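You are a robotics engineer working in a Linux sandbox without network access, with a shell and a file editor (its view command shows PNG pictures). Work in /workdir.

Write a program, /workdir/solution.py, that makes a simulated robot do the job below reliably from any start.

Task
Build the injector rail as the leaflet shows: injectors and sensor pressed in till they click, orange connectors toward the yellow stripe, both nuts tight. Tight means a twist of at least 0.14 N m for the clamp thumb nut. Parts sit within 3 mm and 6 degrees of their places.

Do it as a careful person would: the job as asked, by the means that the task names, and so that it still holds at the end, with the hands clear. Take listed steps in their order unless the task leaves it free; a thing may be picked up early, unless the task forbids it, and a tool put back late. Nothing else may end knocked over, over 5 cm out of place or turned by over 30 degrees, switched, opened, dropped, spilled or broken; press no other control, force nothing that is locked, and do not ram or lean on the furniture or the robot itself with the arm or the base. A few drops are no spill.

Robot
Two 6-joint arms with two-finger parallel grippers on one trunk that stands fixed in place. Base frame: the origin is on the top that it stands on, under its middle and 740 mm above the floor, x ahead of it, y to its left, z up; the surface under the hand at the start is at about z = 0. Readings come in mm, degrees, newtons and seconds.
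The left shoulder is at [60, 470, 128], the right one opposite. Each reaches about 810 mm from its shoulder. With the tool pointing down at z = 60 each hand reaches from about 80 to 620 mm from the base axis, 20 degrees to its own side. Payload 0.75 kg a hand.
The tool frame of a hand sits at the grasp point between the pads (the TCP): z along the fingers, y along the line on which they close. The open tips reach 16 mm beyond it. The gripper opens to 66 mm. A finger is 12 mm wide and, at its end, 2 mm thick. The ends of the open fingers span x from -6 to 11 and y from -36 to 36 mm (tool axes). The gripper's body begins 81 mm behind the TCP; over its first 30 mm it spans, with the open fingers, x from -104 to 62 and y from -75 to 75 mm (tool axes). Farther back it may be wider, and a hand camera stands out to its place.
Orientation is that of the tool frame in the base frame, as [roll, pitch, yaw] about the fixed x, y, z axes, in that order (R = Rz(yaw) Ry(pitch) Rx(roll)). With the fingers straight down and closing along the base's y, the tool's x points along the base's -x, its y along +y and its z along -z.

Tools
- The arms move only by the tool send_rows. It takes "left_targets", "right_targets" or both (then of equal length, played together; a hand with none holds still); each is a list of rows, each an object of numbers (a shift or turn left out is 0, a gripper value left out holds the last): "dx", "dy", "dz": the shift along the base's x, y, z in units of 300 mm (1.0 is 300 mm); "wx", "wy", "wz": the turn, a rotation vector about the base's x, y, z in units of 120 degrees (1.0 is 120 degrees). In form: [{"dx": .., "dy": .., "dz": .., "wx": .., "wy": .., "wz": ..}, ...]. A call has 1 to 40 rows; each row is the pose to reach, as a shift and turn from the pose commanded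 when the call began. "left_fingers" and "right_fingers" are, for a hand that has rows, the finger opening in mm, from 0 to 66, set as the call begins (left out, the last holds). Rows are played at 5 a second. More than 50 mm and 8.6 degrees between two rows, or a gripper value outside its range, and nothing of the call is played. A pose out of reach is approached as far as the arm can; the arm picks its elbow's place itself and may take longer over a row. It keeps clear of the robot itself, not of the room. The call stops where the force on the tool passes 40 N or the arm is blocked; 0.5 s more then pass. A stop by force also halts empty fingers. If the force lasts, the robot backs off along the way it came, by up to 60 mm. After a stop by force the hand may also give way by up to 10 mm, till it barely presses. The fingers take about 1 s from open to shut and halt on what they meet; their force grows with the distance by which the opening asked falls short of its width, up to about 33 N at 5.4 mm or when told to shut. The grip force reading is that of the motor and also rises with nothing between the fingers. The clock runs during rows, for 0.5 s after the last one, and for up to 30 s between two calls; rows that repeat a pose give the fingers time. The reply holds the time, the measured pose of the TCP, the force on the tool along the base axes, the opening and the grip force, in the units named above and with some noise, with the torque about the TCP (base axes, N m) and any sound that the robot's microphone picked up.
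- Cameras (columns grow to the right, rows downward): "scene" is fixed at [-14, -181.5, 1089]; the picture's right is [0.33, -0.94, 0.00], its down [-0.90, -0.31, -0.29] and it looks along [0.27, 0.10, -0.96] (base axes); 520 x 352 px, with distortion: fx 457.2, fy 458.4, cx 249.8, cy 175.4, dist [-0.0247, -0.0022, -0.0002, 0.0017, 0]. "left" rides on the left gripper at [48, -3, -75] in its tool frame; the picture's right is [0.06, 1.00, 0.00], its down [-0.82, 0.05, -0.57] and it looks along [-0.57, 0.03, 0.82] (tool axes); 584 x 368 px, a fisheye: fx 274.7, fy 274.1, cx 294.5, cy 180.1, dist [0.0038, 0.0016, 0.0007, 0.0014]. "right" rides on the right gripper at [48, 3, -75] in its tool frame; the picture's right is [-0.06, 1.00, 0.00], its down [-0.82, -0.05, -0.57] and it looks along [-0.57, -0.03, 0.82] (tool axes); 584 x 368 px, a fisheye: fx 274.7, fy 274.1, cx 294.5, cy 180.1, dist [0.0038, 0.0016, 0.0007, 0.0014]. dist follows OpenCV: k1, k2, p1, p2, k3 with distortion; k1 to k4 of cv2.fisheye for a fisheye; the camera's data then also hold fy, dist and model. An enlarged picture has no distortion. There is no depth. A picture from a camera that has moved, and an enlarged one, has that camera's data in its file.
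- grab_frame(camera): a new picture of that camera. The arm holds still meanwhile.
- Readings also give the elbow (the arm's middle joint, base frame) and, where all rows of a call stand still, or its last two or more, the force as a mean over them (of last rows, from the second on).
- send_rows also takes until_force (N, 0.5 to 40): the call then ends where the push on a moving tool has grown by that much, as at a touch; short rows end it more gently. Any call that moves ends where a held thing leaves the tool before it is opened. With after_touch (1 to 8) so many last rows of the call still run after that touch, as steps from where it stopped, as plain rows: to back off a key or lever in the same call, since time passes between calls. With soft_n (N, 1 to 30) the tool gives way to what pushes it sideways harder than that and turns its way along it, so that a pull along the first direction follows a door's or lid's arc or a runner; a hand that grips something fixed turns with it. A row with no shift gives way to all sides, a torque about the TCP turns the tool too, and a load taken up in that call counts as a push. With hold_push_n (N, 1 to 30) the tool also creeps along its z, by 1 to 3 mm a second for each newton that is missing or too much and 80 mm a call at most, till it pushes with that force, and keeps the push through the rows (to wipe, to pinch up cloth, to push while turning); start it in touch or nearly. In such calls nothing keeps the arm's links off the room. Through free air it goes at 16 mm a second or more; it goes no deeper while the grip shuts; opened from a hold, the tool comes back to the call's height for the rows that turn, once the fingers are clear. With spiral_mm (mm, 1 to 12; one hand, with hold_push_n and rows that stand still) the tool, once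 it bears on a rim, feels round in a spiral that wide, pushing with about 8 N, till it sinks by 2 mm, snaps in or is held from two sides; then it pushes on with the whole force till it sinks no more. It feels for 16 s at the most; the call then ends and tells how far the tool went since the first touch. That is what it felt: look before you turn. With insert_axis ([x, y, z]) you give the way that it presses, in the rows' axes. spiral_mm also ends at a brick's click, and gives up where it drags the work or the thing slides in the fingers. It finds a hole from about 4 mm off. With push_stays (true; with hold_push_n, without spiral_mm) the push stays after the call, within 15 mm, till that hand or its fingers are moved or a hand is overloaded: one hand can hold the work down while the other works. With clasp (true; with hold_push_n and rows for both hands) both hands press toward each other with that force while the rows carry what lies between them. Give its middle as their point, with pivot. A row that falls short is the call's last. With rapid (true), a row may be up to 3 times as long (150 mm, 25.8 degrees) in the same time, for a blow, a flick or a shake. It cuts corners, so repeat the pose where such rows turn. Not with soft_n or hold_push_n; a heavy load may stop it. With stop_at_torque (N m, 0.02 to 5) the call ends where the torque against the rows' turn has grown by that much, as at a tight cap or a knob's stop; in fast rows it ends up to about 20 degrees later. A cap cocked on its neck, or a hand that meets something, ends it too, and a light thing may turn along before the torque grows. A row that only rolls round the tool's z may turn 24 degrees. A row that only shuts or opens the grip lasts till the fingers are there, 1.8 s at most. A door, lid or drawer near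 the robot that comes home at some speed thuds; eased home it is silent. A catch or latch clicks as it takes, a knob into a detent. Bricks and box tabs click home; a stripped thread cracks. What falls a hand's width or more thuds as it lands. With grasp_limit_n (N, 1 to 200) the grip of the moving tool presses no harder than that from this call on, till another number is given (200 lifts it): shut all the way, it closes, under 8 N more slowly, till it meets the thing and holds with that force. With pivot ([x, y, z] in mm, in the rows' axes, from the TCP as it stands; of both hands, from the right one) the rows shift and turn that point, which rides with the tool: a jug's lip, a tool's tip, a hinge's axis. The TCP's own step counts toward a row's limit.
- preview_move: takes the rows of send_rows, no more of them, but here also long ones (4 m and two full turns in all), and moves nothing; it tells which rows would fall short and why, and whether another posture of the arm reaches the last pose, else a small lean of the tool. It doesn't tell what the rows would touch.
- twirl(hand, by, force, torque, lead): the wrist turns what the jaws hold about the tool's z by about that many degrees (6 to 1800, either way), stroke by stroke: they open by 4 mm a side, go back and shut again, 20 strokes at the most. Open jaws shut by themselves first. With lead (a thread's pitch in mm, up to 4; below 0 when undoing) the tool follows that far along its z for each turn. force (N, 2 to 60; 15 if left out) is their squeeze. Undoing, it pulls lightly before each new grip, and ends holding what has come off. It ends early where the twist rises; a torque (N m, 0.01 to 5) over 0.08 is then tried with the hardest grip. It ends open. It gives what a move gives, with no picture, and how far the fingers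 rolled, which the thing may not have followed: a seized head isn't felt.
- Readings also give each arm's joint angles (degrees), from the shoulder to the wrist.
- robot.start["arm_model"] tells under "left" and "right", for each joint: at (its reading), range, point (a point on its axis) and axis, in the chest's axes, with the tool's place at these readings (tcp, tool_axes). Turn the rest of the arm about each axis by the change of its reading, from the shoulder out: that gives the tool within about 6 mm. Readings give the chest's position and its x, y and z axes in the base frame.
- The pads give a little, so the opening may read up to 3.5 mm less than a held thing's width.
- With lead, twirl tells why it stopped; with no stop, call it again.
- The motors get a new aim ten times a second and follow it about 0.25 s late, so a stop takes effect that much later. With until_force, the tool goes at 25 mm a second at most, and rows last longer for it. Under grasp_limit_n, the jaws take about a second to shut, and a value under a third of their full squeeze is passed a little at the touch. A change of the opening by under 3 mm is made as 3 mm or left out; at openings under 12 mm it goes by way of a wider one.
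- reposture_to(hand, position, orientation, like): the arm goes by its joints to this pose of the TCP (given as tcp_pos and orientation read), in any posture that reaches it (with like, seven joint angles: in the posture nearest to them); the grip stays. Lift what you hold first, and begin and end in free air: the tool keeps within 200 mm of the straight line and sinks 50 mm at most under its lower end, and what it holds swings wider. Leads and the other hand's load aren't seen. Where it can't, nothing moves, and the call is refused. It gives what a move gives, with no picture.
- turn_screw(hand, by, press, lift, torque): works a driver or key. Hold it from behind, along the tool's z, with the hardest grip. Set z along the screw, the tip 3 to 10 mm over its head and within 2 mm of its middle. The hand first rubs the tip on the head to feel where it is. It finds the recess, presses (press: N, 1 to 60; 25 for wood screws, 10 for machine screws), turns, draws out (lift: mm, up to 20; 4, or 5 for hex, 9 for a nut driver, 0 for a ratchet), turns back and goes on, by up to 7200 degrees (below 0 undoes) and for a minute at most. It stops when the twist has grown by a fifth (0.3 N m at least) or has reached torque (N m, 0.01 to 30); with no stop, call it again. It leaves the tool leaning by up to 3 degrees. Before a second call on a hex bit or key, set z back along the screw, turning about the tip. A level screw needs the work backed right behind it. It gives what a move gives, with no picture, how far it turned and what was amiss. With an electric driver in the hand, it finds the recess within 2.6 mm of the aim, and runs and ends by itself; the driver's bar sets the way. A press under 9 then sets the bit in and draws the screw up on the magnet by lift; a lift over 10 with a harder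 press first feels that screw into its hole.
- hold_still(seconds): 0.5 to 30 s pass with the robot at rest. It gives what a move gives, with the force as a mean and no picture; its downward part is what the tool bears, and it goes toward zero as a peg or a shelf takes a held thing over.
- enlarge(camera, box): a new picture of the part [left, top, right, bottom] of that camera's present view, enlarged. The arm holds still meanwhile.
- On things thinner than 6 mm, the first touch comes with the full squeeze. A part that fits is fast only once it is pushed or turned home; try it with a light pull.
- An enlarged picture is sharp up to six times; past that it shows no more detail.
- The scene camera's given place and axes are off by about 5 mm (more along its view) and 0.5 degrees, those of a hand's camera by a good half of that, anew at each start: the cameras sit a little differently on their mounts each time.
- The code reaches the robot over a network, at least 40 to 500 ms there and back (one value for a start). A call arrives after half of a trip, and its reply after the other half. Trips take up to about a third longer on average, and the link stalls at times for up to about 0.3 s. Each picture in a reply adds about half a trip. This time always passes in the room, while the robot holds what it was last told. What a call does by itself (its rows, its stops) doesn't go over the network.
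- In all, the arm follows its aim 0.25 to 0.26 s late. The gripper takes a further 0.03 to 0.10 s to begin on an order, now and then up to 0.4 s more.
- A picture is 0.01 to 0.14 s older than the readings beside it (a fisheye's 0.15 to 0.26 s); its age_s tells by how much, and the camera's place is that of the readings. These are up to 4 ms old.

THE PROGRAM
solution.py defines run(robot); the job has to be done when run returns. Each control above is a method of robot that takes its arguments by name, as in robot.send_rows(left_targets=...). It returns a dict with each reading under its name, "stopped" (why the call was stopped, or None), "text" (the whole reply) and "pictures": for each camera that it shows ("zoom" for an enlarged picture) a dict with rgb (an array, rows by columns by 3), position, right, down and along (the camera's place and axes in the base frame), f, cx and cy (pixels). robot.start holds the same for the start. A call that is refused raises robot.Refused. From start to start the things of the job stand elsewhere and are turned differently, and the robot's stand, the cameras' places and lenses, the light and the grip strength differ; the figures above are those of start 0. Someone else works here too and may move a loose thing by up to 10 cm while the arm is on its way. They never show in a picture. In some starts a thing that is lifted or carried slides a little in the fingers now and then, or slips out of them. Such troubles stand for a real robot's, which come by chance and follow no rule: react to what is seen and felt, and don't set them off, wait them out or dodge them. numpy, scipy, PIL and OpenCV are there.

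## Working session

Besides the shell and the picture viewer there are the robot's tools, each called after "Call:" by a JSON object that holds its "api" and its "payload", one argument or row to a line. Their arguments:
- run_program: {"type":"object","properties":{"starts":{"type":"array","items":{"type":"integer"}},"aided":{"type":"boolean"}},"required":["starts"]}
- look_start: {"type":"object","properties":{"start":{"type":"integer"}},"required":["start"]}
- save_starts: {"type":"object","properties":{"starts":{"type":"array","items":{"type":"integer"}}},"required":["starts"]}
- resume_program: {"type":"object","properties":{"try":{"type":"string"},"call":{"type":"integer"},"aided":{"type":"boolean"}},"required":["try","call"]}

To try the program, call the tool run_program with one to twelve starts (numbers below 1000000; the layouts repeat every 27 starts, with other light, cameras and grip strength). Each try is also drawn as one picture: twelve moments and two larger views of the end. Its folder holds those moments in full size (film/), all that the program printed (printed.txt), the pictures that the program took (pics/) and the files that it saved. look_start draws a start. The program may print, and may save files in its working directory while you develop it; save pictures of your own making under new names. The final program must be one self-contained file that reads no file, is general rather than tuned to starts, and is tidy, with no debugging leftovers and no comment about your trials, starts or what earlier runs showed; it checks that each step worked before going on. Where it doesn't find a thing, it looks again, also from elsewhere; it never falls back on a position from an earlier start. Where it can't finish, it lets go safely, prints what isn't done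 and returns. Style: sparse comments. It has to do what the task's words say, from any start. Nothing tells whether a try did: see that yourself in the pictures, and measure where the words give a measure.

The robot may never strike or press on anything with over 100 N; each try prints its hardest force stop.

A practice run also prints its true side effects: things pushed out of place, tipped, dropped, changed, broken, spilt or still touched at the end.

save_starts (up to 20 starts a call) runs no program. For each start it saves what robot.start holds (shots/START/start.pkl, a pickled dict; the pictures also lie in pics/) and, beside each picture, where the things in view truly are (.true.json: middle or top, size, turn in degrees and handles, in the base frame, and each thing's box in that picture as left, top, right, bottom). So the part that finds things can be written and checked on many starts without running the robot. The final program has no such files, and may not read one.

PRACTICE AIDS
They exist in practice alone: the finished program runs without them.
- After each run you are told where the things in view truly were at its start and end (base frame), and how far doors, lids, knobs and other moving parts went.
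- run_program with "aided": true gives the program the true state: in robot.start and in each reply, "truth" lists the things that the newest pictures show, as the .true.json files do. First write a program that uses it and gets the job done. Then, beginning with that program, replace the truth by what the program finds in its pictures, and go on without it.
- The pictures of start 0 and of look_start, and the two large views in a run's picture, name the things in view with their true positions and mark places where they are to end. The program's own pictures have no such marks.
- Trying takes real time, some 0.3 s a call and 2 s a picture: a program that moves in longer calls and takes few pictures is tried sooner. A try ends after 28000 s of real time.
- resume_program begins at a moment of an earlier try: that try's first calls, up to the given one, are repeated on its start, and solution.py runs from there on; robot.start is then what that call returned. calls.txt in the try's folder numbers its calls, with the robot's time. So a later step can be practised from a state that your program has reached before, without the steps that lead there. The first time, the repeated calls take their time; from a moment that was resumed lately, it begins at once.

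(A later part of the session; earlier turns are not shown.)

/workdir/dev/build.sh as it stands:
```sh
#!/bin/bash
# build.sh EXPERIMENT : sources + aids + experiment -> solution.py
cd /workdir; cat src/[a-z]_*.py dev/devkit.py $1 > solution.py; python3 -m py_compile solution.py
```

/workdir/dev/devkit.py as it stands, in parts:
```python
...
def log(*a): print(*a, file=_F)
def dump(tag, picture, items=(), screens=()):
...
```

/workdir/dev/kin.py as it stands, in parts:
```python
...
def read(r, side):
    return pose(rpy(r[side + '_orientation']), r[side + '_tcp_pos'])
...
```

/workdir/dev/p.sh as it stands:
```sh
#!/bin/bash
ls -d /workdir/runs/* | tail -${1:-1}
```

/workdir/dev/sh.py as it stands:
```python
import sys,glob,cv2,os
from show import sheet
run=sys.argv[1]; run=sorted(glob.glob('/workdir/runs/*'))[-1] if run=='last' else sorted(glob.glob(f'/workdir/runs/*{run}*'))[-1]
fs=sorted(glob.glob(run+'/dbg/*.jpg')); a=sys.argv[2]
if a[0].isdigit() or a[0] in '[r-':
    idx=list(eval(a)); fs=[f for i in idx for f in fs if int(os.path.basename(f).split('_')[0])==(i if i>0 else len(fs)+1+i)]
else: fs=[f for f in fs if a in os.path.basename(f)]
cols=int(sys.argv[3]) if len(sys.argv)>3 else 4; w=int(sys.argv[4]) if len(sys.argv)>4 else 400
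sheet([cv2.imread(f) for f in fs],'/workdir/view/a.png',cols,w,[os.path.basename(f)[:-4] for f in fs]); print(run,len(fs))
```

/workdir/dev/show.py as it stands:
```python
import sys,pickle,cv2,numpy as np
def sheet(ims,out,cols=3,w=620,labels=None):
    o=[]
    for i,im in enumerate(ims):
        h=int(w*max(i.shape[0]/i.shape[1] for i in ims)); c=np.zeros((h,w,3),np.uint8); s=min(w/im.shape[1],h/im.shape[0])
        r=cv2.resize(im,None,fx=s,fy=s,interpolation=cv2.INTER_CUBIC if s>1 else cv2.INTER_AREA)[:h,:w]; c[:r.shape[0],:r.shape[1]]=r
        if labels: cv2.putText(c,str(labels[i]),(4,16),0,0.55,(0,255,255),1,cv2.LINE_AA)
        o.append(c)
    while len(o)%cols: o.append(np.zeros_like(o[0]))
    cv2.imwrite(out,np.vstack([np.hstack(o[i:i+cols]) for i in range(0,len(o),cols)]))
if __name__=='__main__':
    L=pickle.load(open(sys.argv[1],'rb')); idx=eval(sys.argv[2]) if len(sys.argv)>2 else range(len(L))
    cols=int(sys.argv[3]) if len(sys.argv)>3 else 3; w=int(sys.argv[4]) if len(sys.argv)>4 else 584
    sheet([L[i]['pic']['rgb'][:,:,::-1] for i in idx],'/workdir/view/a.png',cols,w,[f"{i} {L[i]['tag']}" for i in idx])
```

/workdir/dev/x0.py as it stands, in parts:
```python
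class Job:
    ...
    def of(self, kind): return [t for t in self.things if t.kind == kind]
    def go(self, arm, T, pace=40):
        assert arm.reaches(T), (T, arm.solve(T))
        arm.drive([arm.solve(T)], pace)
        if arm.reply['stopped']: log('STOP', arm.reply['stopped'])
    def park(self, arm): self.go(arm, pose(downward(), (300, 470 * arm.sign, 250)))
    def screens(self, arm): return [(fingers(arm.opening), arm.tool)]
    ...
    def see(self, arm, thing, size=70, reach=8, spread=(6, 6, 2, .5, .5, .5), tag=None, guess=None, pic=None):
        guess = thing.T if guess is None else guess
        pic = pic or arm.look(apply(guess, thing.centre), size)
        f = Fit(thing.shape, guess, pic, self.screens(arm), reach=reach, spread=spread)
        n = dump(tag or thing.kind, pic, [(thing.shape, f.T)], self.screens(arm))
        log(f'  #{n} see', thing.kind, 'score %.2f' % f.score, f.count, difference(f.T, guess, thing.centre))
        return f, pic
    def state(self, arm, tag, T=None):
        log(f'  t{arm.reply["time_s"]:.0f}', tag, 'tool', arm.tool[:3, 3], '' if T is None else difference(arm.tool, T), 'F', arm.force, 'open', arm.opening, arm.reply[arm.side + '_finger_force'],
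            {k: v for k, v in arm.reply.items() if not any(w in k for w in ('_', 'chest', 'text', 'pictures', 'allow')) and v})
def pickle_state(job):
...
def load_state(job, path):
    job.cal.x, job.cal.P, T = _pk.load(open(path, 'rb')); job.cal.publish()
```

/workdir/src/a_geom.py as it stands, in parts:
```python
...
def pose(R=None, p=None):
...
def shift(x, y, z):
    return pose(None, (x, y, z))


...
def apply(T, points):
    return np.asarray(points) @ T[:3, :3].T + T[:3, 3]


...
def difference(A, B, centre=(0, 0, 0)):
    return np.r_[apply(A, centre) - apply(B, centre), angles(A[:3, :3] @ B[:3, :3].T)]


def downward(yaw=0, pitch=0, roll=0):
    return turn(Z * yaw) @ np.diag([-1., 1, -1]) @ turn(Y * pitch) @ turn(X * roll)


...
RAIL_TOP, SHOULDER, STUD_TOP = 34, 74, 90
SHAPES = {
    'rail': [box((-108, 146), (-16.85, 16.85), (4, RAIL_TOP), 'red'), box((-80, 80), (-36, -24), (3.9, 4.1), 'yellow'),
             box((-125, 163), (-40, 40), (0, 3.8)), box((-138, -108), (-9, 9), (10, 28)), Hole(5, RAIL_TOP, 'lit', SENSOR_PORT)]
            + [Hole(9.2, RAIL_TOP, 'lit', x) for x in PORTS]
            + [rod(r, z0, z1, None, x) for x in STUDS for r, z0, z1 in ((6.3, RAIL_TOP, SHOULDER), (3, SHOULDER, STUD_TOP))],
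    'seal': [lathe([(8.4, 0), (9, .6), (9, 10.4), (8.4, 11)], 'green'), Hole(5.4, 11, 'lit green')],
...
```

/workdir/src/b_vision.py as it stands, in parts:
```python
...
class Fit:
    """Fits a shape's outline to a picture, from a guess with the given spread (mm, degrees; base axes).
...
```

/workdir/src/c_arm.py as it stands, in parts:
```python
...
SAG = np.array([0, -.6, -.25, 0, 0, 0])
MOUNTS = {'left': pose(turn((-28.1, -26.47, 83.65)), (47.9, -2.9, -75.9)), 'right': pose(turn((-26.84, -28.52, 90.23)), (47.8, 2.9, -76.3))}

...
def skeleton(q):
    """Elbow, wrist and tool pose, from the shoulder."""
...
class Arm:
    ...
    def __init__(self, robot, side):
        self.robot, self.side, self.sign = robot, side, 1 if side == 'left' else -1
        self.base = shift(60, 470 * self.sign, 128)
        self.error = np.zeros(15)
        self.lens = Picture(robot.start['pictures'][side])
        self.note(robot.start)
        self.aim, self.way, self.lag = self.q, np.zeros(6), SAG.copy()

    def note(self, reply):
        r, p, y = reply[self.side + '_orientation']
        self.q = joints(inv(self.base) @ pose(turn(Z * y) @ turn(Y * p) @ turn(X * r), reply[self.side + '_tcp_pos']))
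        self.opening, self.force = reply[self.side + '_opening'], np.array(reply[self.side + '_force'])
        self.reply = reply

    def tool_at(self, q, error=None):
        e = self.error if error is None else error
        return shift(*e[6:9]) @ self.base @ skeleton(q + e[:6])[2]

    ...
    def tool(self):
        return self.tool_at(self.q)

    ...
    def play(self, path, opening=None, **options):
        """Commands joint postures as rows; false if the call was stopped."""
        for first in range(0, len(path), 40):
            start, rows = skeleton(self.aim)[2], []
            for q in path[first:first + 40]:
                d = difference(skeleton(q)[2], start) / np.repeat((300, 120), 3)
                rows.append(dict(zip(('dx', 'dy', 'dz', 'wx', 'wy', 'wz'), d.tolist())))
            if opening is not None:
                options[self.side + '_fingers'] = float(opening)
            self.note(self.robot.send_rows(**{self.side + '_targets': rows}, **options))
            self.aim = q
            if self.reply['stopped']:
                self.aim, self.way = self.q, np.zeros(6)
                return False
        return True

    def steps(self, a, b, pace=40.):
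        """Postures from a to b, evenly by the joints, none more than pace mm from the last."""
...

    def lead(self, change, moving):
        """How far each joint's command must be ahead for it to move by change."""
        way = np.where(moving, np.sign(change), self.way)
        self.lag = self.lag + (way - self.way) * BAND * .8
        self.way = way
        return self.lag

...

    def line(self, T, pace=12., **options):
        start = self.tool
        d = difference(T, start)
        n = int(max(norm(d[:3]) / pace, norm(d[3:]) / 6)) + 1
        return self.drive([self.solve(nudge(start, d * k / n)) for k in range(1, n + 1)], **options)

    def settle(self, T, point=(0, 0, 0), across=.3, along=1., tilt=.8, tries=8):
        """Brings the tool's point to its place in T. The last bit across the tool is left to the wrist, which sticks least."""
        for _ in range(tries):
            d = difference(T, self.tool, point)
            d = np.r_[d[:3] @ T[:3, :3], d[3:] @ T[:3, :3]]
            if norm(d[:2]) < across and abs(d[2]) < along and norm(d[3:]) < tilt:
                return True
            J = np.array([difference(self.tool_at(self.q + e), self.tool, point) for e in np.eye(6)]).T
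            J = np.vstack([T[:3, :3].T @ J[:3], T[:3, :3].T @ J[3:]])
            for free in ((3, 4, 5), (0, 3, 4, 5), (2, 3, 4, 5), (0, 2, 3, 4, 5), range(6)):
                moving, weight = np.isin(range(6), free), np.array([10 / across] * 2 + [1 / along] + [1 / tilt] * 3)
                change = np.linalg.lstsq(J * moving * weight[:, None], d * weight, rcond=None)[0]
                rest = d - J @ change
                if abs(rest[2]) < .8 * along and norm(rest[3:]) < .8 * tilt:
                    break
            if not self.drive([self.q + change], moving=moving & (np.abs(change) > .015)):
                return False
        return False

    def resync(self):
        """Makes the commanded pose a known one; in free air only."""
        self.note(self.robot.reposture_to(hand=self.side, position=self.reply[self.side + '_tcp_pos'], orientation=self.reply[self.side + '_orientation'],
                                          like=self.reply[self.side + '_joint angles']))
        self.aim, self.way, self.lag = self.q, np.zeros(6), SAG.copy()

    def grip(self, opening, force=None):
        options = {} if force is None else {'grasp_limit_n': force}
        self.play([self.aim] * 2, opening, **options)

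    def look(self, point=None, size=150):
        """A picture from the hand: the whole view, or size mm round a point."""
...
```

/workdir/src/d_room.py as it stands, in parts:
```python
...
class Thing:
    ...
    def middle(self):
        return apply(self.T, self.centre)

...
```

Call:
{"api": "run_program", "payload": {
  "starts": [15],
  "aided": true
}}

```text
start 15: the program ran to its end; ended at 50 s after 44 calls; force stops 0; side effects: none; picture: runs/014_start15/film.png
truly, at the start (base frame, mm): injector rail body middle [280.0, -42.0, 45.0], turned -90.0 degrees; injector seal middle [89.0, 207.0, 6.0], turned 158.0 degrees; injector seal middle [400.0, 319.0, 6.0], turned 29.0 degrees; injector seal middle [194.0, 39.0, 6.0], turned 57.0 degrees; injector seal middle [379.0, 84.0, 6.0], turned -118.0 degrees; clamp bar middle [236.0, -240.0, 4.0], turned -5.0 degrees; gas injector middle [221.0, 241.0, 10.0], turned 170.0 degrees; gas injector middle [375.0, -25.0, 10.0], turned -164.0 degrees; gas injector middle [476.0, 249.0, 10.0], turned -163.0 degrees; gas injector middle [177.0, -76.0, 10.0], turned -24.0 degrees; clamp thumb nut middle [466.0, -371.0, 8.0], turned 101.0 degrees; clamp thumb nut middle [174.0, -148.0, 8.0], turned -41.0 degrees; pressure sensor middle [87.0, -228.0, 11.0], turned 112.0 degrees; injector block middle [315.0, 250.0, 16.0], turned -90.0 degrees; leaflet middle [529.0, -125.0, 133.0], turned -88.0 degrees; sensor block middle [360.0, -360.0, 10.0], turned -90.0 degrees
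truly, at the end (base frame, mm): injector rail body middle [280.0, -42.0, 45.0], turned -90.0 degrees; injector seal middle [89.0, 207.0, 6.0], turned 158.0 degrees; injector seal middle [400.0, 319.0, 6.0], turned 29.0 degrees; injector seal middle [194.0, 39.0, 6.0], turned 57.0 degrees; injector seal middle [379.0, 84.0, 6.0], turned -118.0 degrees; clamp bar middle [236.0, -240.0, 4.0], turned -5.0 degrees; gas injector middle [221.0, 241.0, 10.0], turned 170.0 degrees; gas injector middle [375.0, -25.0, 10.0], turned -164.0 degrees; gas injector middle [476.0, 249.0, 10.0], turned -163.0 degrees; gas injector middle [177.0, -76.0, 10.0], turned -24.0 degrees; clamp thumb nut middle [466.0, -371.0, 8.0], turned 101.0 degrees; clamp thumb nut middle [174.0, -148.0, 8.0], turned -41.0 degrees; pressure sensor middle [87.0, -228.0, 11.0], turned 112.0 degrees; injector block middle [315.0, 250.0, 16.0], turned -90.0 degrees; sensor block middle [360.0, -360.0, 10.0], turned -90.0 degrees; leaflet middle [529.0, -125.0, 133.0], turned -88.0 degrees
```

```bash
cd /workdir; cat $(dev/p.sh)/out.txt | cut -c1-175
```

```text
y      9.4 aim [-0.   0.4 -0. ] got [-0.3 -0.  -0.2  0.   0.1 -0.4] lag [ 0.1  -0.03 -0.02 -0.   -0.05 -0.3 ]
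y      10.4 aim [0.  0.8 0. ] got [-0.4  0.1 -1.1  0.   0.3 -0.5] lag [ 0.18 -0.22 -0.04 -0.01 -0.04 -0.32]
y      11.3 aim [-0.   1.2  0. ] got [-0.4  0.8 -1.1  0.   0.3 -0.2] lag [ 0.1  -0.22 -0.04 -0.01 -0.04 -0.1 ]
y      12.3 aim [-0.   1.6 -0. ] got [-0.5  1.7 -1.2  0.   0.3 -0.4] lag [-0.02 -0.21 -0.07 -0.01 -0.02 -0.42]
y      13.3 aim [-0.  2. -0.] got [-0.6  1.7 -1.3  0.   0.3 -0.2] lag [ 0.08 -0.19 -0.1  -0.01 -0.   -0.12]
y      14.2 aim [0.  2.4 0. ] got [-0.7  1.7 -1.5  0.   0.4 -0.2] lag [ 0.18 -0.26 -0.09 -0.01 -0.05 -0.02]
y      15.2 aim [0.  2.8 0. ] got [-0.9   2.3  -1.6   0.01  0.4  -0.5 ] lag [ 0.13 -0.23 -0.14 -0.01 -0.03 -0.37]
y      16.2 aim [ 0.   3.2 -0. ] got [-0.7  3.2 -1.4  0.   0.4 -0.2] lag [ 0.01 -0.25 -0.08 -0.01 -0.07 -0.19]
y      17.1 aim [0.  3.6 0. ] got [-0.8  3.2 -1.5  0.   0.4 -0. ] lag [ 0.1  -0.24 -0.11 -0.01 -0.05  0.11]
y      18.1 aim [-0.  4.  0.] got [-0.8  3.3 -1.4  0.   0.4 -0.3] lag [ 0.18 -0.23 -0.1  -0.01 -0.07 -0.12]
y      19.0 aim [0.  4.4 0. ] got [-0.9  4.4 -1.8  0.   0.4 -0.4] lag [ 0.01 -0.25 -0.16 -0.02  0.01 -0.39]
y      20.0 aim [-0.   4.8 -0. ] got [-0.8   4.6  -1.7   0.01  0.4  -0.6 ] lag [ 0.06 -0.26 -0.13 -0.02 -0.01 -0.54]
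y      21.0 aim [0.  5.2 0. ] got [-0.8  4.8 -1.8  0.   0.4 -0.4] lag [ 0.11 -0.26 -0.15 -0.02  0.01 -0.29]
y      22.0 aim [-0.   5.6  0. ] got [-0.8   5.1  -1.9   0.01  0.4  -0.6 ] lag [ 0.13 -0.27 -0.16 -0.02  0.04 -0.46]
y      23.0 aim [-0.  6. -0.] got [-0.9   5.3  -1.9   0.01  0.4  -0.5 ] lag [ 0.18 -0.25 -0.18 -0.02  0.03 -0.31]
ramp   28.5 aim [ 0.49  1.48 -4.52] got [-0.3   2.6  -5.7   0.74  0.42 -0.1 ] lag [-0.03  0.2  -0.55  0.13  0.26 -0.14]
ramp   29.5 aim [ 0.95  3.   -9.01] got [ -0.6    3.3  -10.     1.42   0.76  -0.21] lag [ 0.06  0.13 -0.4   0.22  0.18 -0.16]
ramp   30.4 aim [  1.39   4.56 -13.48] got [  0.6    5.   -15.3    2.32   1.05  -0.33] lag [-0.   -0.07 -0.25  0.15  0.07 -0.32]
ramp   31.4 aim [  1.8    6.16 -17.92] got [  0.6    5.3  -17.8    2.66   1.29  -0.54] lag [ 0.05  0.05 -0.04  0.3   0.11 -0.48]
ramp   32.4 aim [  2.18   7.79 -22.33] got [  1.5    7.   -22.     3.28   1.42  -0.46] lag [ 0.03  0.13 -0.13  0.22  0.26 -0.4 ]
ramp   33.3 aim [  1.8    6.16 -17.92] got [  1.4    7.4  -23.1    3.49   1.51  -0.47] lag [-0.07 -0.41 -0.37  0.09  0.06 -0.5 ]
ramp   34.3 aim [  1.39   4.56 -13.48] got [  1.4    7.3  -23.1    3.48   1.52  -0.07] lag [-0.16 -0.86 -0.53  0.01 -0.1  -0.2 ]
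ramp   35.2 aim [ 0.95  3.   -9.01] got [  1.5    5.8  -22.9    3.     1.4   -0.25] lag [-0.23 -1.21 -0.79  0.02  0.23 -0.46]
ramp   36.2 aim [ 0.49  1.48 -4.52] got [  0.7    3.9  -21.5    2.72   1.38  -0.04] lag [-0.18 -1.67 -0.64  0.04  0.04 -0.21]
ramp   37.2 aim [0. 0. 0.] got [  0.     2.3  -20.2    2.51   1.29  -0.13] lag [-0.11 -2.13 -0.54 -0.05 -0.16 -0.24]
ramp   38.1 aim [-0.51 -1.44  4.54] got [ -1.1    1.   -18.3    1.94   1.38  -0.02] lag [-0.16 -2.29 -0.78  0.2  -0.05 -0.21]
ramp   39.1 aim [-1.05 -2.84  9.11] got [ -0.9   -1.   -12.4    1.05   0.94  -0.2 ] lag [-0.17 -2.23 -0.6   0.12 -0.07 -0.41]
ramp   40.0 aim [-1.61 -4.2  13.7 ] got [-1.2  -1.7  -8.7   0.5   0.75 -0.3 ] lag [-0.23 -2.24 -0.74  0.1  -0.11 -0.56]
ramp   41.0 aim [-2.19 -5.52 18.32] got [-2.1  -3.3  -4.2  -0.11  0.49  0.1 ] lag [-0.15 -2.29 -0.67  0.05 -0.22 -0.09]
ramp   42.0 aim [-2.81 -6.79 22.96] got [-2.6  -4.9   0.5  -0.93  0.13 -0.2 ] lag [-0.13 -2.22 -0.76  0.   -0.08 -0.37]
ramp   43.0 aim [-3.44 -8.02 27.62] got [-2.1  -6.7   4.9  -1.63 -0.07 -0.2 ] lag [-0.23 -2.44 -0.45  0.03 -0.23 -0.48]
ramp   44.0 aim [-4.1  -9.21 32.31] got [-3.3  -8.5  12.3  -2.93 -0.55  0.08] lag [-0.17 -1.95 -0.69  0.1   0.14 -0.15]
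ramp   45.0 aim [-3.44 -8.02 27.62] got [-3.6  -8.2  12.5  -2.72 -0.59 -0.22] lag [-0.   -1.57 -0.38  0.07  0.04 -0.27]
ramp   45.9 aim [-2.81 -6.79 22.96] got [-3.8  -7.2  11.3  -2.52 -0.36 -0.11] lag [ 0.01 -1.15 -0.39  0.3   0.13 -0.17]
ramp   46.9 aim [-2.19 -5.52 18.32] got [-3.   -5.7  10.9  -2.15 -0.54 -0.41] lag [ 0.06 -0.71 -0.29  0.08  0.1  -0.38]
ramp   47.8 aim [-1.61 -4.2  13.7 ] got [-2.7  -3.5   9.   -1.67 -0.43 -0.5 ] lag [ 0.05 -0.28 -0.45  0.07  0.11 -0.48]
ramp   48.8 aim [-1.05 -2.84  9.11] got [-2.2  -1.6   7.9  -1.24 -0.39 -0.4 ] lag [ 0.05  0.15 -0.47  0.01  0.07 -0.37]
ramp   49.8 aim [-0.51 -1.44  4.54] got [-2.3  -1.    4.5  -0.83 -0.21 -0.2 ] lag [ 0.13  0.32 -0.51  0.09  0.26 -0.08]
```

```bash
cd /workdir; python3 - <<'EOF'
s=open('src/c_arm.py').read()
a=s.index("BAND = "); b=s.index("MOUNTS =")
s=s[:a]+"LAGS = np.array([[-.15, -.65, -.7, -.18, -.25, -.3], [.15, .15, -.2, .18, .25, .3]])  # command less joint angle, turning down and up\n"+s[b:]
s=s.replace("        self.aim, self.way, self.lag = self.q, np.zeros(6), SAG.copy()\n\n    def note","        self.aim, self.lags = self.q, LAGS.copy()\n\n    def note")
s=s.replace("                self.aim, self.way = self.q, np.zeros(6)\n","                self.aim = self.q\n")
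a=s.index("    def lead(self"); b=s.index("    def line(")
s=s[:a]+'''    def lead(self, q, way):
        """The command that brings the joints to q, each turning its way (-1, 1) or resting within its friction (0)."""
        low, high = self.lags.copy()
        low[1] -= .0034 * norm(skeleton(q)[2][:2, 3])
        return q + (low + high) / 2 + way * (high - low) / 2

    def drive(self, goals, pace=40., rest=2, **options):
        """Goes through these postures and comes to rest in the last."""
        path, last, aim = [], self.q, self.aim
        for q in goals:
            change = q - last
            way = np.sign(change) * (np.abs(change) > .02)
            ahead = self.lead(q, way)
            path += self.steps(aim, ahead, pace)
            last, aim = q, ahead
        if not self.play(path + [aim] * rest + [self.lead(last, 0)] * (rest > 0), **options):
            return False
        if rest and not options:
            miss = (last - self.q) * (np.abs(last - self.q) < 1)
            self.lags += .25 * miss * np.array([change < -.25, change > .25])
        return True

'''+s[b:]
a=s.index("    def settle("); b=s.index("    def resync(")
s=s[:a]+'''    def settle(self, T, point=(0, 0, 0), across=.6, along=1.2, tilt=1., tries=6):
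        """Brings the tool's point to its place in T, with as few joints as will do."""
        weight = 1 / np.array([across, across, along, tilt, tilt, tilt])
        axes = np.kron(np.eye(2), T[:3, :3].T) * weight[:, None]
        for left in range(tries, -1, -1):
            d = axes @ difference(T, self.tool, point)
            good = max(norm(d[:2]), abs(d[2]), norm(d[3:])) < 1
            if good or not left:
                return good
            J = axes @ np.array([difference(self.tool_at(self.q + e), self.tool, point) for e in np.eye(6)]).T
            choices = []
            for moving in itertools.product((0, 1), repeat=6):
                change = np.linalg.lstsq(J * moving, d, rcond=None)[0]
                choices.append((norm(d - J @ change) ** 2 + .006 * ((J * moving) ** 2).sum(), change))
            if not self.drive([self.q + min(choices[1:], key=lambda c: c[0])[1]]):
                return False

'''+s[b:]
s=s.replace("        self.aim, self.way, self.lag = self.q, np.zeros(6), SAG.copy()\n","        self.aim = self.q\n")
open('src/c_arm.py','w').write(s)
s=open('dev/x0.py').read()
s=s.replace("('_', 'chest', 'text', 'pictures', 'allow')","('_', 'chest', 'text', 'pictures', 'allow', 'truth')")
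open('dev/x0.py','w').write(s)
EOF
cat > dev/x2.py <<'EOF'
def run(robot):
    J = Job(robot); L, R = J.arms
    for a in J.arms: J.park(a)
    rng = np.random.default_rng(0)
    for arm in J.arms:
        arm.resync()
        for k in range(8):
            T = pose(downward(-60 * arm.sign + rng.uniform(-90, 90)), (rng.uniform(220, 330), arm.sign * rng.uniform(0, 300), 140))
            J.go(arm, shift(0, 0, 20) @ T); t = arm.reply['time_s']; arm.line(T); a = difference(arm.tool, T)
            ok = arm.settle(T, (0, 0, 20)); b = difference(arm.tool, T, (0, 0, 20)); t = arm.reply['time_s'] - t
            T = shift(0, 0, -15) @ T; arm.line(T, 5); c = difference(arm.tool, T, (0, 0, 20))
            arm.note(robot.hold_still(seconds=3)); d = difference(arm.tool, T, (0, 0, 20))
            log(a[:3], ok, '%.1f' % t, b[:3], 'down', c, 'hold', d[:3], arm.force)
        log(arm.lags - LAGS)
        J.park(arm)
EOF
dev/build.sh "dev/x0.py dev/x2.py"
```

```text
(no output)
```

Call:
{"api": "run_program", "payload": {
  "starts": [15],
  "aided": true
}}

```text
start 15: the program ran to its end; ended at 234 s after 111 calls; force stops 0; side effects: none; picture: runs/015_start15/film.png
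truly, at the start (base frame, mm): injector rail body middle [280.0, -42.0, 45.0], turned -90.0 degrees; injector seal middle [89.0, 207.0, 6.0], turned 158.0 degrees; injector seal middle [400.0, 319.0, 6.0], turned 29.0 degrees; injector seal middle [194.0, 39.0, 6.0], turned 57.0 degrees; injector seal middle [379.0, 84.0, 6.0], turned -118.0 degrees; clamp bar middle [236.0, -240.0, 4.0], turned -5.0 degrees; gas injector middle [221.0, 241.0, 10.0], turned 170.0 degrees; gas injector middle [375.0, -25.0, 10.0], turned -164.0 degrees; gas injector middle [476.0, 249.0, 10.0], turned -163.0 degrees; gas injector middle [177.0, -76.0, 10.0], turned -24.0 degrees; clamp thumb nut middle [466.0, -371.0, 8.0], turned 101.0 degrees; clamp thumb nut middle [174.0, -148.0, 8.0], turned -41.0 degrees; pressure sensor middle [87.0, -228.0, 11.0], turned 112.0 degrees; injector block middle [315.0, 250.0, 16.0], turned -90.0 degrees; leaflet middle [529.0, -125.0, 133.0], turned -88.0 degrees; sensor block middle [360.0, -360.0, 10.0], turned -90.0 degrees
truly, at the end (base frame, mm): injector rail body middle [280.0, -42.0, 45.0], turned -90.0 degrees; injector seal middle [89.0, 207.0, 6.0], turned 158.0 degrees; injector seal middle [400.0, 319.0, 6.0], turned 29.0 degrees; injector seal middle [194.0, 39.0, 6.0], turned 57.0 degrees; injector seal middle [379.0, 84.0, 6.0], turned -118.0 degrees; clamp bar middle [236.0, -240.0, 4.0], turned -5.0 degrees; gas injector middle [221.0, 241.0, 10.0], turned 170.0 degrees; gas injector middle [375.0, -25.0, 10.0], turned -164.0 degrees; gas injector middle [476.0, 249.0, 10.0], turned -163.0 degrees; gas injector middle [177.0, -76.0, 10.0], turned -24.0 degrees; clamp thumb nut middle [466.0, -371.0, 8.0], turned 101.0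 degrees; clamp thumb nut middle [174.0, -148.0, 8.0], turned -41.0 degrees; pressure sensor middle [87.0, -228.0, 11.0], turned 112.0 degrees; sensor block middle [360.0, -360.0, 10.0], turned -90.0 degrees; injector block middle [315.0, 250.0, 16.0], turned -90.0 degrees; hose clip middle [660.0, 470.0, 6.0], turned -90.0 degrees
```

```bash
cd /workdir; cat $(dev/p.sh)/out.txt | cut -c1-175
```

```text
[-0.28 -1.39 -0.2 ] False 9.9 [-0.64 -0.79 -1.  ] down [-1.54 -1.86  1.5  -0.2  -0.11  0.05] hold [-1.47 -1.54  1.3 ] [ 1.3 -2.7  1. ]
[ 0.74 -1.83  0.2 ] True 5.6 [ 0.2  -0.48  0.2 ] down [ 0.42 -0.52 -0.2   0.02 -0.22 -0.18] hold [ 0.42 -0.22 -0.1 ] [ 0.9 -1.7 -0.8]
[-0.64 -1.19 -0.8 ] True 5.7 [-0.33 -0.01 -0.6 ] down [-1.2  -0.14 -0.9   0.13  0.15  0.01] hold [-0.97 -0.56 -0.1 ] [-2.   1.4 -2. ]
[-0.04 -0.22 -1.  ] True 1.7 [-0.1  -0.17 -1.  ] down [ 0.35  1.02 -2.8   0.41  0.03 -0.01] hold [ 0.06  0.69 -1.9 ] [-1.9  5.1 -2.6]
[ 0.11 -0.4  -0.2 ] True 1.6 [ 0.11 -0.47 -0.2 ] down [-0.62  0.71 -0.1   0.02 -0.2   0.07] hold [-1.06  0.17  0.1 ] [-2.   2.  -1.9]
[-0.25  0.16  1.7 ] True 4.2 [0.07 0.19 0.8 ] down [-0.38 -0.72 -0.1   0.05  0.09 -0.22] hold [-0.35 -0.54 -0.1 ] [ 1.  -2.2  0.8]
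[ 0.5  0.7 -1.4] True 2.9 [-0.17  0.13 -1.  ] down [-0.42  1.15 -1.5   0.41  0.06  0.05] hold [-0.06  0.04 -1.4 ] [ 2.4 -5.   1.2]
[0.23 1.24 2.2 ] True 4.3 [-0.01  0.35 -0.4 ] down [ 0.76 -0.28  0.4  -0.06 -0.08 -0.07] hold [ 0.48 -0.25  0.5 ] [ 0.7  0.  -1. ]
[[ 0.04 -0.   -0.01 -0.02  0.12  0.12]
 [-0.14 -0.03 -0.06  0.01 -0.08 -0.18]]
[1.9  1.56 1.7 ] True 8.4 [0.08 0.38 0.1 ] down [-0.3   0.8   0.8   0.1  -0.02  0.23] hold [-0.2  0.8  1. ] [ 0.2  0.5 -0.6]
[ 1.09  1.84 -0.4 ] True 8.4 [0.11 0.12 0.9 ] down [-0.2   1.39 -0.5  -0.14 -0.03  0.45] hold [-0.1   1.49 -0.2 ] [-1.  -1.1 -1.5]
[-0.18  1.53 -2.5 ] True 9.9 [-0.37  0.12 -0.1 ] down [-0.68  0.79 -2.5  -0.1  -0.01  0.38] hold [-0.68  1.03 -2.  ] [-0.7 -1.5 -0.8]
[-0.19  0.67 -1.3 ] True 2.9 [-0.26  0.39 -1.  ] down [ 0.14  0.36 -1.8  -0.03  0.2   0.13] hold [ 0.14  0.46 -1.5 ] [ 0.3  0.2 -0.9]
[-1.34  0.81 -0.3 ] True 4.3 [0.41 0.3  0.1 ] down [-0.27  0.93 -0.6   0.05  0.08 -0.05] hold [0.28 0.84 0.  ] [-2.4 -1.6 -2. ]
[-1.17 -0.84 -1.1 ] True 4.3 [ 0.34 -0.01 -0.1 ] down [-0.37  0.46 -0.8   0.   -0.    0.1 ] hold [-0.67  0.36 -0.8 ] [ 1.5  3.2 -0.3]
[ 0.03 -0.81 -0.1 ] True 4.4 [ 0.19 -0.44  0.4 ] down [-0.51  1.06 -1.6  -0.07  0.12  0.03] hold [-0.2   1.09 -1.2 ] [ 0.1  1.6 -1.6]
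[-0.59 -0.24  0.4 ] True 2.9 [-0.09 -0.24  0.5 ] down [ 0.02  1.01  0.    0.14 -0.01  0.15] hold [0.12 1.21 0.4 ] [-0.3 -0.9 -0.5]
[[ 0.03 -0.18  0.07 -0.02 -0.04  0.27]
 [ 0.05 -0.22  0.35  0.   -0.14  0.14]]
```

```bash
cd /workdir; cat >> dev/x0.py <<'EOF'
def fast(robot, path='/workdir/runs/011_start15/state.pkl'):
    J = Job(robot); load_state(J, path)
    for a in J.arms: J.park(a); a.resync()
    return J
def nearest(J, kind, p): return min(J.of(kind), key=lambda t: norm(t.middle[:2] - p))
def tr(arm, name, p):
    c = [t for t in arm.robot.grab_frame(camera=arm.side)['truth'] if t['name'] == name]
    if not c: return None
    t = min(c, key=lambda t: norm(np.array(t['centre'][:2]) - p[:2])); return t['centre'], t['yaw'], t.get('tilt'), t['size']
def says(arm): return ' | '.join(l for l in arm.reply['text'].split('\n') if not l.startswith(('left', 'right', 'chest', 'time_s')))
EOF
cat > dev/x2.py <<'EOF'
def run(robot):
    J = fast(robot); L, R = J.arms; arm = R
    s = nearest(J, 'seal', (194, 39))
    Rg = downward(90)
    G = pose(Rg, s.T[:3, 3] + Z * 5) @ shift(-3.3, 0, -16)
    J.go(arm, shift(0, 0, 150) @ G); J.go(arm, shift(0, 0, 35) @ G); arm.grip(32)
    f, _ = J.see(arm, s, 60); s.T = f.T; log(tr(arm, 'injector seal', s.middle), s.middle)
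    G = pose(Rg, s.T[:3, 3] * [1, 1, 0] + Z * 5) @ shift(-3.3, 0, -16)
    arm.line(shift(0, 0, 12) @ G); arm.line(G, 5); J.state(arm, 'at', G); arm.settle(G, across=1); J.state(arm, 'at', G)
    arm.grip(0, 8); arm.play([arm.aim] * 3); J.state(arm, 'gripped', G)
    f, _ = J.see(arm, s, 50, spread=(3, 3, 3, 3, 3, 3)); H = inv(arm.tool) @ f.T; log('held', H[:3, 3], H[:3, 2])
    arm.line(shift(0, 0, 120) @ G); J.state(arm, 'lifted')
    f, _ = J.see(arm, s, 50, spread=(3, 3, 3, 3, 3, 3), guess=arm.tool @ H); H = inv(arm.tool) @ f.T; log('held', H[:3, 3], H[:3, 2])
    log('truth in tool', apply(inv(arm.tool), tr(arm, 'injector seal', arm.tool[:3, 3])[0]), apply(H, (0, 0, 5.5)))
    port = apply(J.rail.T, (-20, 0, RAIL_TOP))
    Rg = downward(0)
    def tool_for(p): return pose(Rg, p - Rg @ H[:3, 3])
    J.go(arm, tool_for(port + Z * 80)); arm.line(tool_for(port + Z * 15))
    pic = arm.look(port, 130); f = Fit(SHAPES['rail'], J.rail.T, pic, J.screens(arm) + [(s.shape, arm.tool @ H)], reach=4, spread=(3, 3, 1, .5, .5, .5)); dump('rail', pic, [(SHAPES['rail'], f.T), (s.shape, arm.tool @ H)])
    log('rail', f.score, difference(f.T, J.rail.T, (-20, 0, 34))); port = apply(f.T, (-20, 0, RAIL_TOP))
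    arm.line(tool_for(port + Z * 3), 5); log(arm.settle(tool_for(port + Z * 3), H[:3, 3])); J.state(arm, 'over', tool_for(port))
    J.see(arm, s, 60, spread=(3, 3, 3, 3, 3, 3), guess=arm.tool @ H)
    for k in range(3):
        arm.play([arm.aim] * 10, hold_push_n=6 + 5 * k); J.state(arm, 'push', tool_for(port)); log(says(arm)); log(tr(arm, 'injector seal', port))
        J.see(arm, s, 60, spread=(3, 3, 3, 3, 3, 3), guess=arm.tool @ H)
    arm.grip(30); arm.line(shift(0, 0, 30) @ arm.tool); J.state(arm, 'up'); log(tr(arm, 'injector seal', port), port)
    J.see(arm, s, 60, spread=(3, 3, 3, 3, 3, 3), guess=pose(None, port - Z * 5))
EOF
dev/build.sh "dev/x0.py dev/x2.py"
```

```text
(no output)
```

Call:
{"api": "run_program", "payload": {
  "starts": [15],
  "aided": true
}}

```text
start 15: the program ran to its end; ended at 61 s after 44 calls; force stops 0; side effects: none; picture: runs/016_start15/film.png
truly, at the start (base frame, mm): injector rail body middle [280.0, -42.0, 45.0], turned -90.0 degrees; injector seal middle [89.0, 207.0, 6.0], turned 158.0 degrees; injector seal middle [400.0, 319.0, 6.0], turned 29.0 degrees; injector seal middle [194.0, 39.0, 6.0], turned 57.0 degrees; injector seal middle [379.0, 84.0, 6.0], turned -118.0 degrees; clamp bar middle [236.0, -240.0, 4.0], turned -5.0 degrees; gas injector middle [221.0, 241.0, 10.0], turned 170.0 degrees; gas injector middle [375.0, -25.0, 10.0], turned -164.0 degrees; gas injector middle [476.0, 249.0, 10.0], turned -163.0 degrees; gas injector middle [177.0, -76.0, 10.0], turned -24.0 degrees; clamp thumb nut middle [466.0, -371.0, 8.0], turned 101.0 degrees; clamp thumb nut middle [174.0, -148.0, 8.0], turned -41.0 degrees; pressure sensor middle [87.0, -228.0, 11.0], turned 112.0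 degrees; injector block middle [315.0, 250.0, 16.0], turned -90.0 degrees; leaflet middle [529.0, -125.0, 133.0], turned -88.0 degrees; sensor block middle [360.0, -360.0, 10.0], turned -90.0 degrees
truly, at the end (base frame, mm): injector rail body middle [280.0, -42.0, 45.0], turned -90.0 degrees; injector seal middle [89.0, 207.0, 6.0], turned 158.0 degrees; injector seal middle [400.0, 319.0, 6.0], turned 29.0 degrees; injector seal middle [281.0, -9.0, 37.0], turned -23.0 degrees; injector seal middle [379.0, 84.0, 6.0], turned -118.0 degrees; clamp bar middle [236.0, -240.0, 4.0], turned -5.0 degrees; gas injector middle [221.0, 241.0, 10.0], turned 170.0 degrees; gas injector middle [375.0, -25.0, 10.0], turned -164.0 degrees; gas injector middle [476.0, 249.0, 10.0], turned -163.0 degrees; gas injector middle [177.0, -76.0, 10.0], turned -24.0 degrees; clamp thumb nut middle [466.0, -371.0, 8.0], turned 101.0 degrees; clamp thumb nut middle [174.0, -148.0, 8.0], turned -41.0 degrees; pressure sensor middle [87.0, -228.0, 11.0], turned 112.0 degrees; injector block middle [315.0, 250.0, 16.0], turned -90.0 degrees; leaflet middle [529.0, -125.0, 133.0], turned -88.0 degrees; sensor block middle [360.0, -360.0, 10.0], turned -90.0 degrees
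```

```bash
cd /workdir; cat $(dev/p.sh)/out.txt | cut -c1-250; cd dev; python3 sh.py last "range(1,13)" 4 380
```

```text
  #1 see seal score 0.94 159 [ 6.01 -2.62 -0.96  0.29 -0.26 -0.  ]
([194.0, 39.0, 6.0], 57.0, 0, [18.0, 18.0, 11.0]) [200.01  36.38   4.54]
  t21 at tool [199.67  40.32  17.79] [-0.37  0.61 -3.21 -0.12 -0.05 -0.07] F [1.9 6.  0.1] open 31.9 0.0 {}
  t26 at tool [199.96  40.31  20.49] [-0.07  0.6  -0.51 -0.02 -0.55 -0.07] F [ 0.2  1.  -0.8] open 31.9 0.1 {}
  t29 gripped tool [199.56  40.31  20.59] [-0.47  0.6  -0.41  0.08 -0.55  0.03] F [1.1 5.7 0.3] open 12.9 6.6 {}
  #2 see seal score 0.49 78 [ 1.62 -1.82  1.69  1.21 -3.72 -0.01]
held [ 5.93 -1.87 20.16] [ 0.03  0.06 -1.  ]
  t33 lifted tool [199.22  39.32 135.34]  F [-1.8 -7.6 -5. ] open 12.9 6.5 {}
  #3 see seal score 0.47 72 [ 0.32  0.25  0.82 -1.01 -0.87 -0.55]
held [ 6.2  -2.06 19.84] [ 0.01  0.07 -1.  ]
truth in tool [ 3.57  5.34 14.92] [ 6.24 -1.65 14.36]
rail 0.9449275362318841 [ 0.01  0.07 -0.03  0.04 -0.29 -0.01]
True
  t48 over tool [291.43 -10.94  56.72] [-0.28  0.17  2.89 -0.15 -0.48  0.13] F [2.9 5.6 1.2] open 12.9 6.9 {}
  #5 see seal score 0.52 63 [ 0.95  0.46 -0.53  2.44 -1.14  0.02]
  t51 push tool [291.83 -10.43  51.72] [ 0.13  0.67 -2.1   0.35 -0.88  0.23] F [0.2 1.5 6.5] open 12.5 6.4 {}

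([281.0, -7.0, 38.0], -23.0, 12, [18.0, 18.0, 11.0])
  #6 see seal score 0.43 50 [ 1.33  0.04  0.16 -0.48 -0.92  0.14]
  t54 push tool [293.43 -10.25  49.63] [ 1.73  0.86 -4.2   0.75 -1.28  0.14] F [ 0.3 -0.5 13.5] open 12.9 6.9 {}

([282.0, -6.0, 39.0], -23.0, 15, [18.0, 18.0, 11.0])
  #7 see seal score 0.39 46 [ 2.39  0.03 -0.5  -0.47 -1.33  0.07]
  t56 push tool [293.93  -9.85  49.53] [ 2.23  1.25 -4.29  1.15 -1.48  0.14] F [-1.  -2.9 20.2] open 13.3 8.4 {}

([283.0, -6.0, 40.0], -23.0, 11, [18.0, 18.0, 11.0])
  #8 see seal score 0.56 66 [ 2.39  0.82 -0.59 -2.87 -1.16 -0.28]
  t61 up tool [293.63 -10.26  52.03]  F [-3.9 -6.  -2.4] open 29.6 0.0 {}
([281.0, -9.0, 37.0], -23.0, 45, [18.0, 18.0, 11.0]) [285.51 -13.17  33.98]
  #9 see seal score 0.45 78 [ 0.62 -0.82 -0.15  1.88 -1.96  0.52]
/workdir/runs/016_start15 9
```

View /workdir/view/a.png

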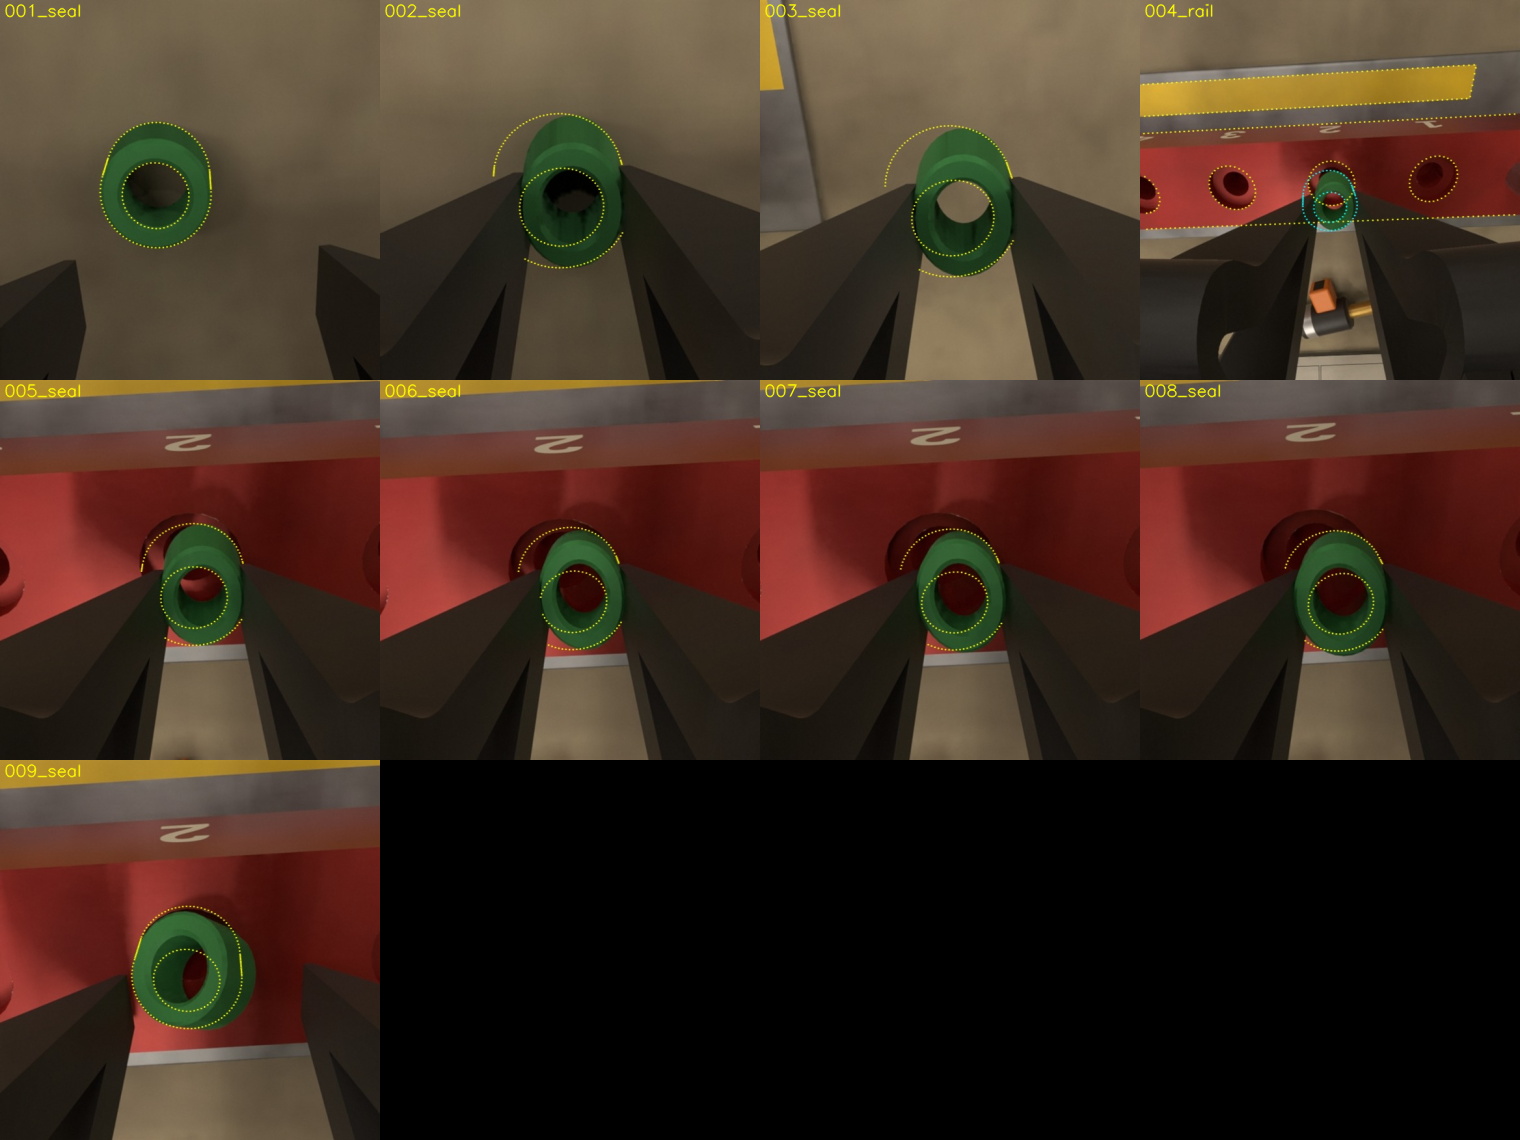

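```bash
cd /workdir; cat > dev/x2.py <<'EOF'
def seal_test(J, arm, s, px, width, off=(0, 0), spiral=0):
    Rg = downward(90 if s.middle[0] < 300 else 45)
    G = pose(Rg, s.T[:3, 3] + Z * 5) @ shift(-3.3, 0, -16)
    J.go(arm, shift(0, 0, 150) @ G); J.go(arm, shift(0, 0, 35) @ G); arm.grip(28)
    f, _ = J.see(arm, s, 60); s.T = f.T
    G = pose(Rg, s.T[:3, 3] * [1, 1, 0] + Z * 5) @ shift(-3.3, 0, -16)
    arm.line(shift(0, 0, 12) @ G); arm.line(G, 5); arm.settle(G, across=1); J.state(arm, 'at', G)
    arm.grip(*width); arm.play([arm.aim] * 3); J.state(arm, 'gripped', G)
    H = inv(arm.tool) @ s.T
    arm.line(shift(0, 0, 120) @ G); J.state(arm, 'lifted')
    f, _ = J.see(arm, s, 50, spread=(3, 3, 3, 3, 3, 3), guess=arm.tool @ H); H = inv(arm.tool) @ f.T; log('held', H[:3, 3], H[:3, 2])
    port = apply(J.rail.T, (px + off[0], off[1], RAIL_TOP))
    Rg = downward(0)
    def tool_for(p): return pose(Rg, p - Rg @ H[:3, 3])
    J.go(arm, tool_for(port + Z * 100)); arm.line(tool_for(port + Z * 15))
    arm.line(tool_for(port + Z * 3), 5); log(arm.settle(tool_for(port + Z * 3), H[:3, 3])); J.state(arm, 'over', tool_for(port))
    J.see(arm, s, 60, spread=(3, 3, 3, 3, 3, 3), guess=arm.tool @ H)
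    for k in range(2):
        arm.play([arm.aim] * 10, hold_push_n=4 + 5 * k, **({'spiral_mm': spiral} if spiral and not k else {})); J.state(arm, 'push', tool_for(port)); log(says(arm)); log(tr(arm, 'injector seal', port))
        J.see(arm, s, 60, spread=(3, 3, 3, 3, 3, 3), guess=arm.tool @ H)
    arm.grip(26); arm.line(shift(0, 0, 30) @ arm.tool); J.state(arm, 'up'); log(tr(arm, 'injector seal', port), port)
    J.see(arm, s, 60, spread=(3, 3, 3, 3, 3, 3), guess=pose(None, port - Z * 5))
    arm.line(shift(0, 0, 80) @ arm.tool)
def run(robot):
    J = fast(robot); L, R = J.arms
    seal_test(J, R, nearest(J, 'seal', (194, 39)), -20, (16.5, 200)); J.park(R)
    seal_test(J, L, nearest(J, 'seal', (379, 84)), -60, (0, 1.5)); J.park(L)
EOF
dev/build.sh "dev/x0.py dev/x2.py"
```

```text
(no output)
```

Call:
{"api": "run_program", "payload": {
  "starts": [15],
  "aided": true
}}

```text
start 15: the program ran to its end; ended at 108 s after 68 calls; force stops 0; side effects: none; picture: runs/017_start15/film.png
truly, at the start (base frame, mm): injector rail body middle [280.0, -42.0, 45.0], turned -90.0 degrees; injector seal middle [89.0, 207.0, 6.0], turned 158.0 degrees; injector seal middle [400.0, 319.0, 6.0], turned 29.0 degrees; injector seal middle [194.0, 39.0, 6.0], turned 57.0 degrees; injector seal middle [379.0, 84.0, 6.0], turned -118.0 degrees; clamp bar middle [236.0, -240.0, 4.0], turned -5.0 degrees; gas injector middle [221.0, 241.0, 10.0], turned 170.0 degrees; gas injector middle [375.0, -25.0, 10.0], turned -164.0 degrees; gas injector middle [476.0, 249.0, 10.0], turned -163.0 degrees; gas injector middle [177.0, -76.0, 10.0], turned -24.0 degrees; clamp thumb nut middle [466.0, -371.0, 8.0], turned 101.0 degrees; clamp thumb nut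 middle [174.0, -148.0, 8.0], turned -41.0 degrees; pressure sensor middle [87.0, -228.0, 11.0], turned 112.0 degrees; injector block middle [315.0, 250.0, 16.0], turned -90.0 degrees; leaflet middle [529.0, -125.0, 133.0], turned -88.0 degrees; sensor block middle [360.0, -360.0, 10.0], turned -90.0 degrees
truly, at the end (base frame, mm): injector rail body middle [280.0, -42.0, 45.0], turned -90.0 degrees; injector seal middle [89.0, 207.0, 6.0], turned 158.0 degrees; injector seal middle [400.0, 319.0, 6.0], turned 29.0 degrees; injector seal middle [280.0, -10.0, 37.0], turned -18.0 degrees; injector seal middle [280.0, 29.0, 35.0], turned -157.0 degrees; clamp bar middle [236.0, -240.0, 4.0], turned -5.0 degrees; gas injector middle [221.0, 241.0, 10.0], turned 170.0 degrees; gas injector middle [375.0, -25.0, 10.0], turned -164.0 degrees; gas injector middle [476.0, 249.0, 10.0], turned -163.0 degrees; gas injector middle [177.0, -76.0, 10.0], turned -24.0 degrees; clamp thumb nut middle [466.0, -371.0, 8.0], turned 101.0 degrees; clamp thumb nut middle [174.0, -148.0, 8.0], turned -41.0 degrees; pressure sensor middle [87.0, -228.0, 11.0], turned 112.0 degrees; sensor block middle [360.0, -360.0, 10.0], turned -90.0 degrees; injector block middle [315.0, 250.0, 16.0], turned -90.0 degrees; hose clip middle [660.0, 470.0, 6.0], turned -90.0 degrees
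```

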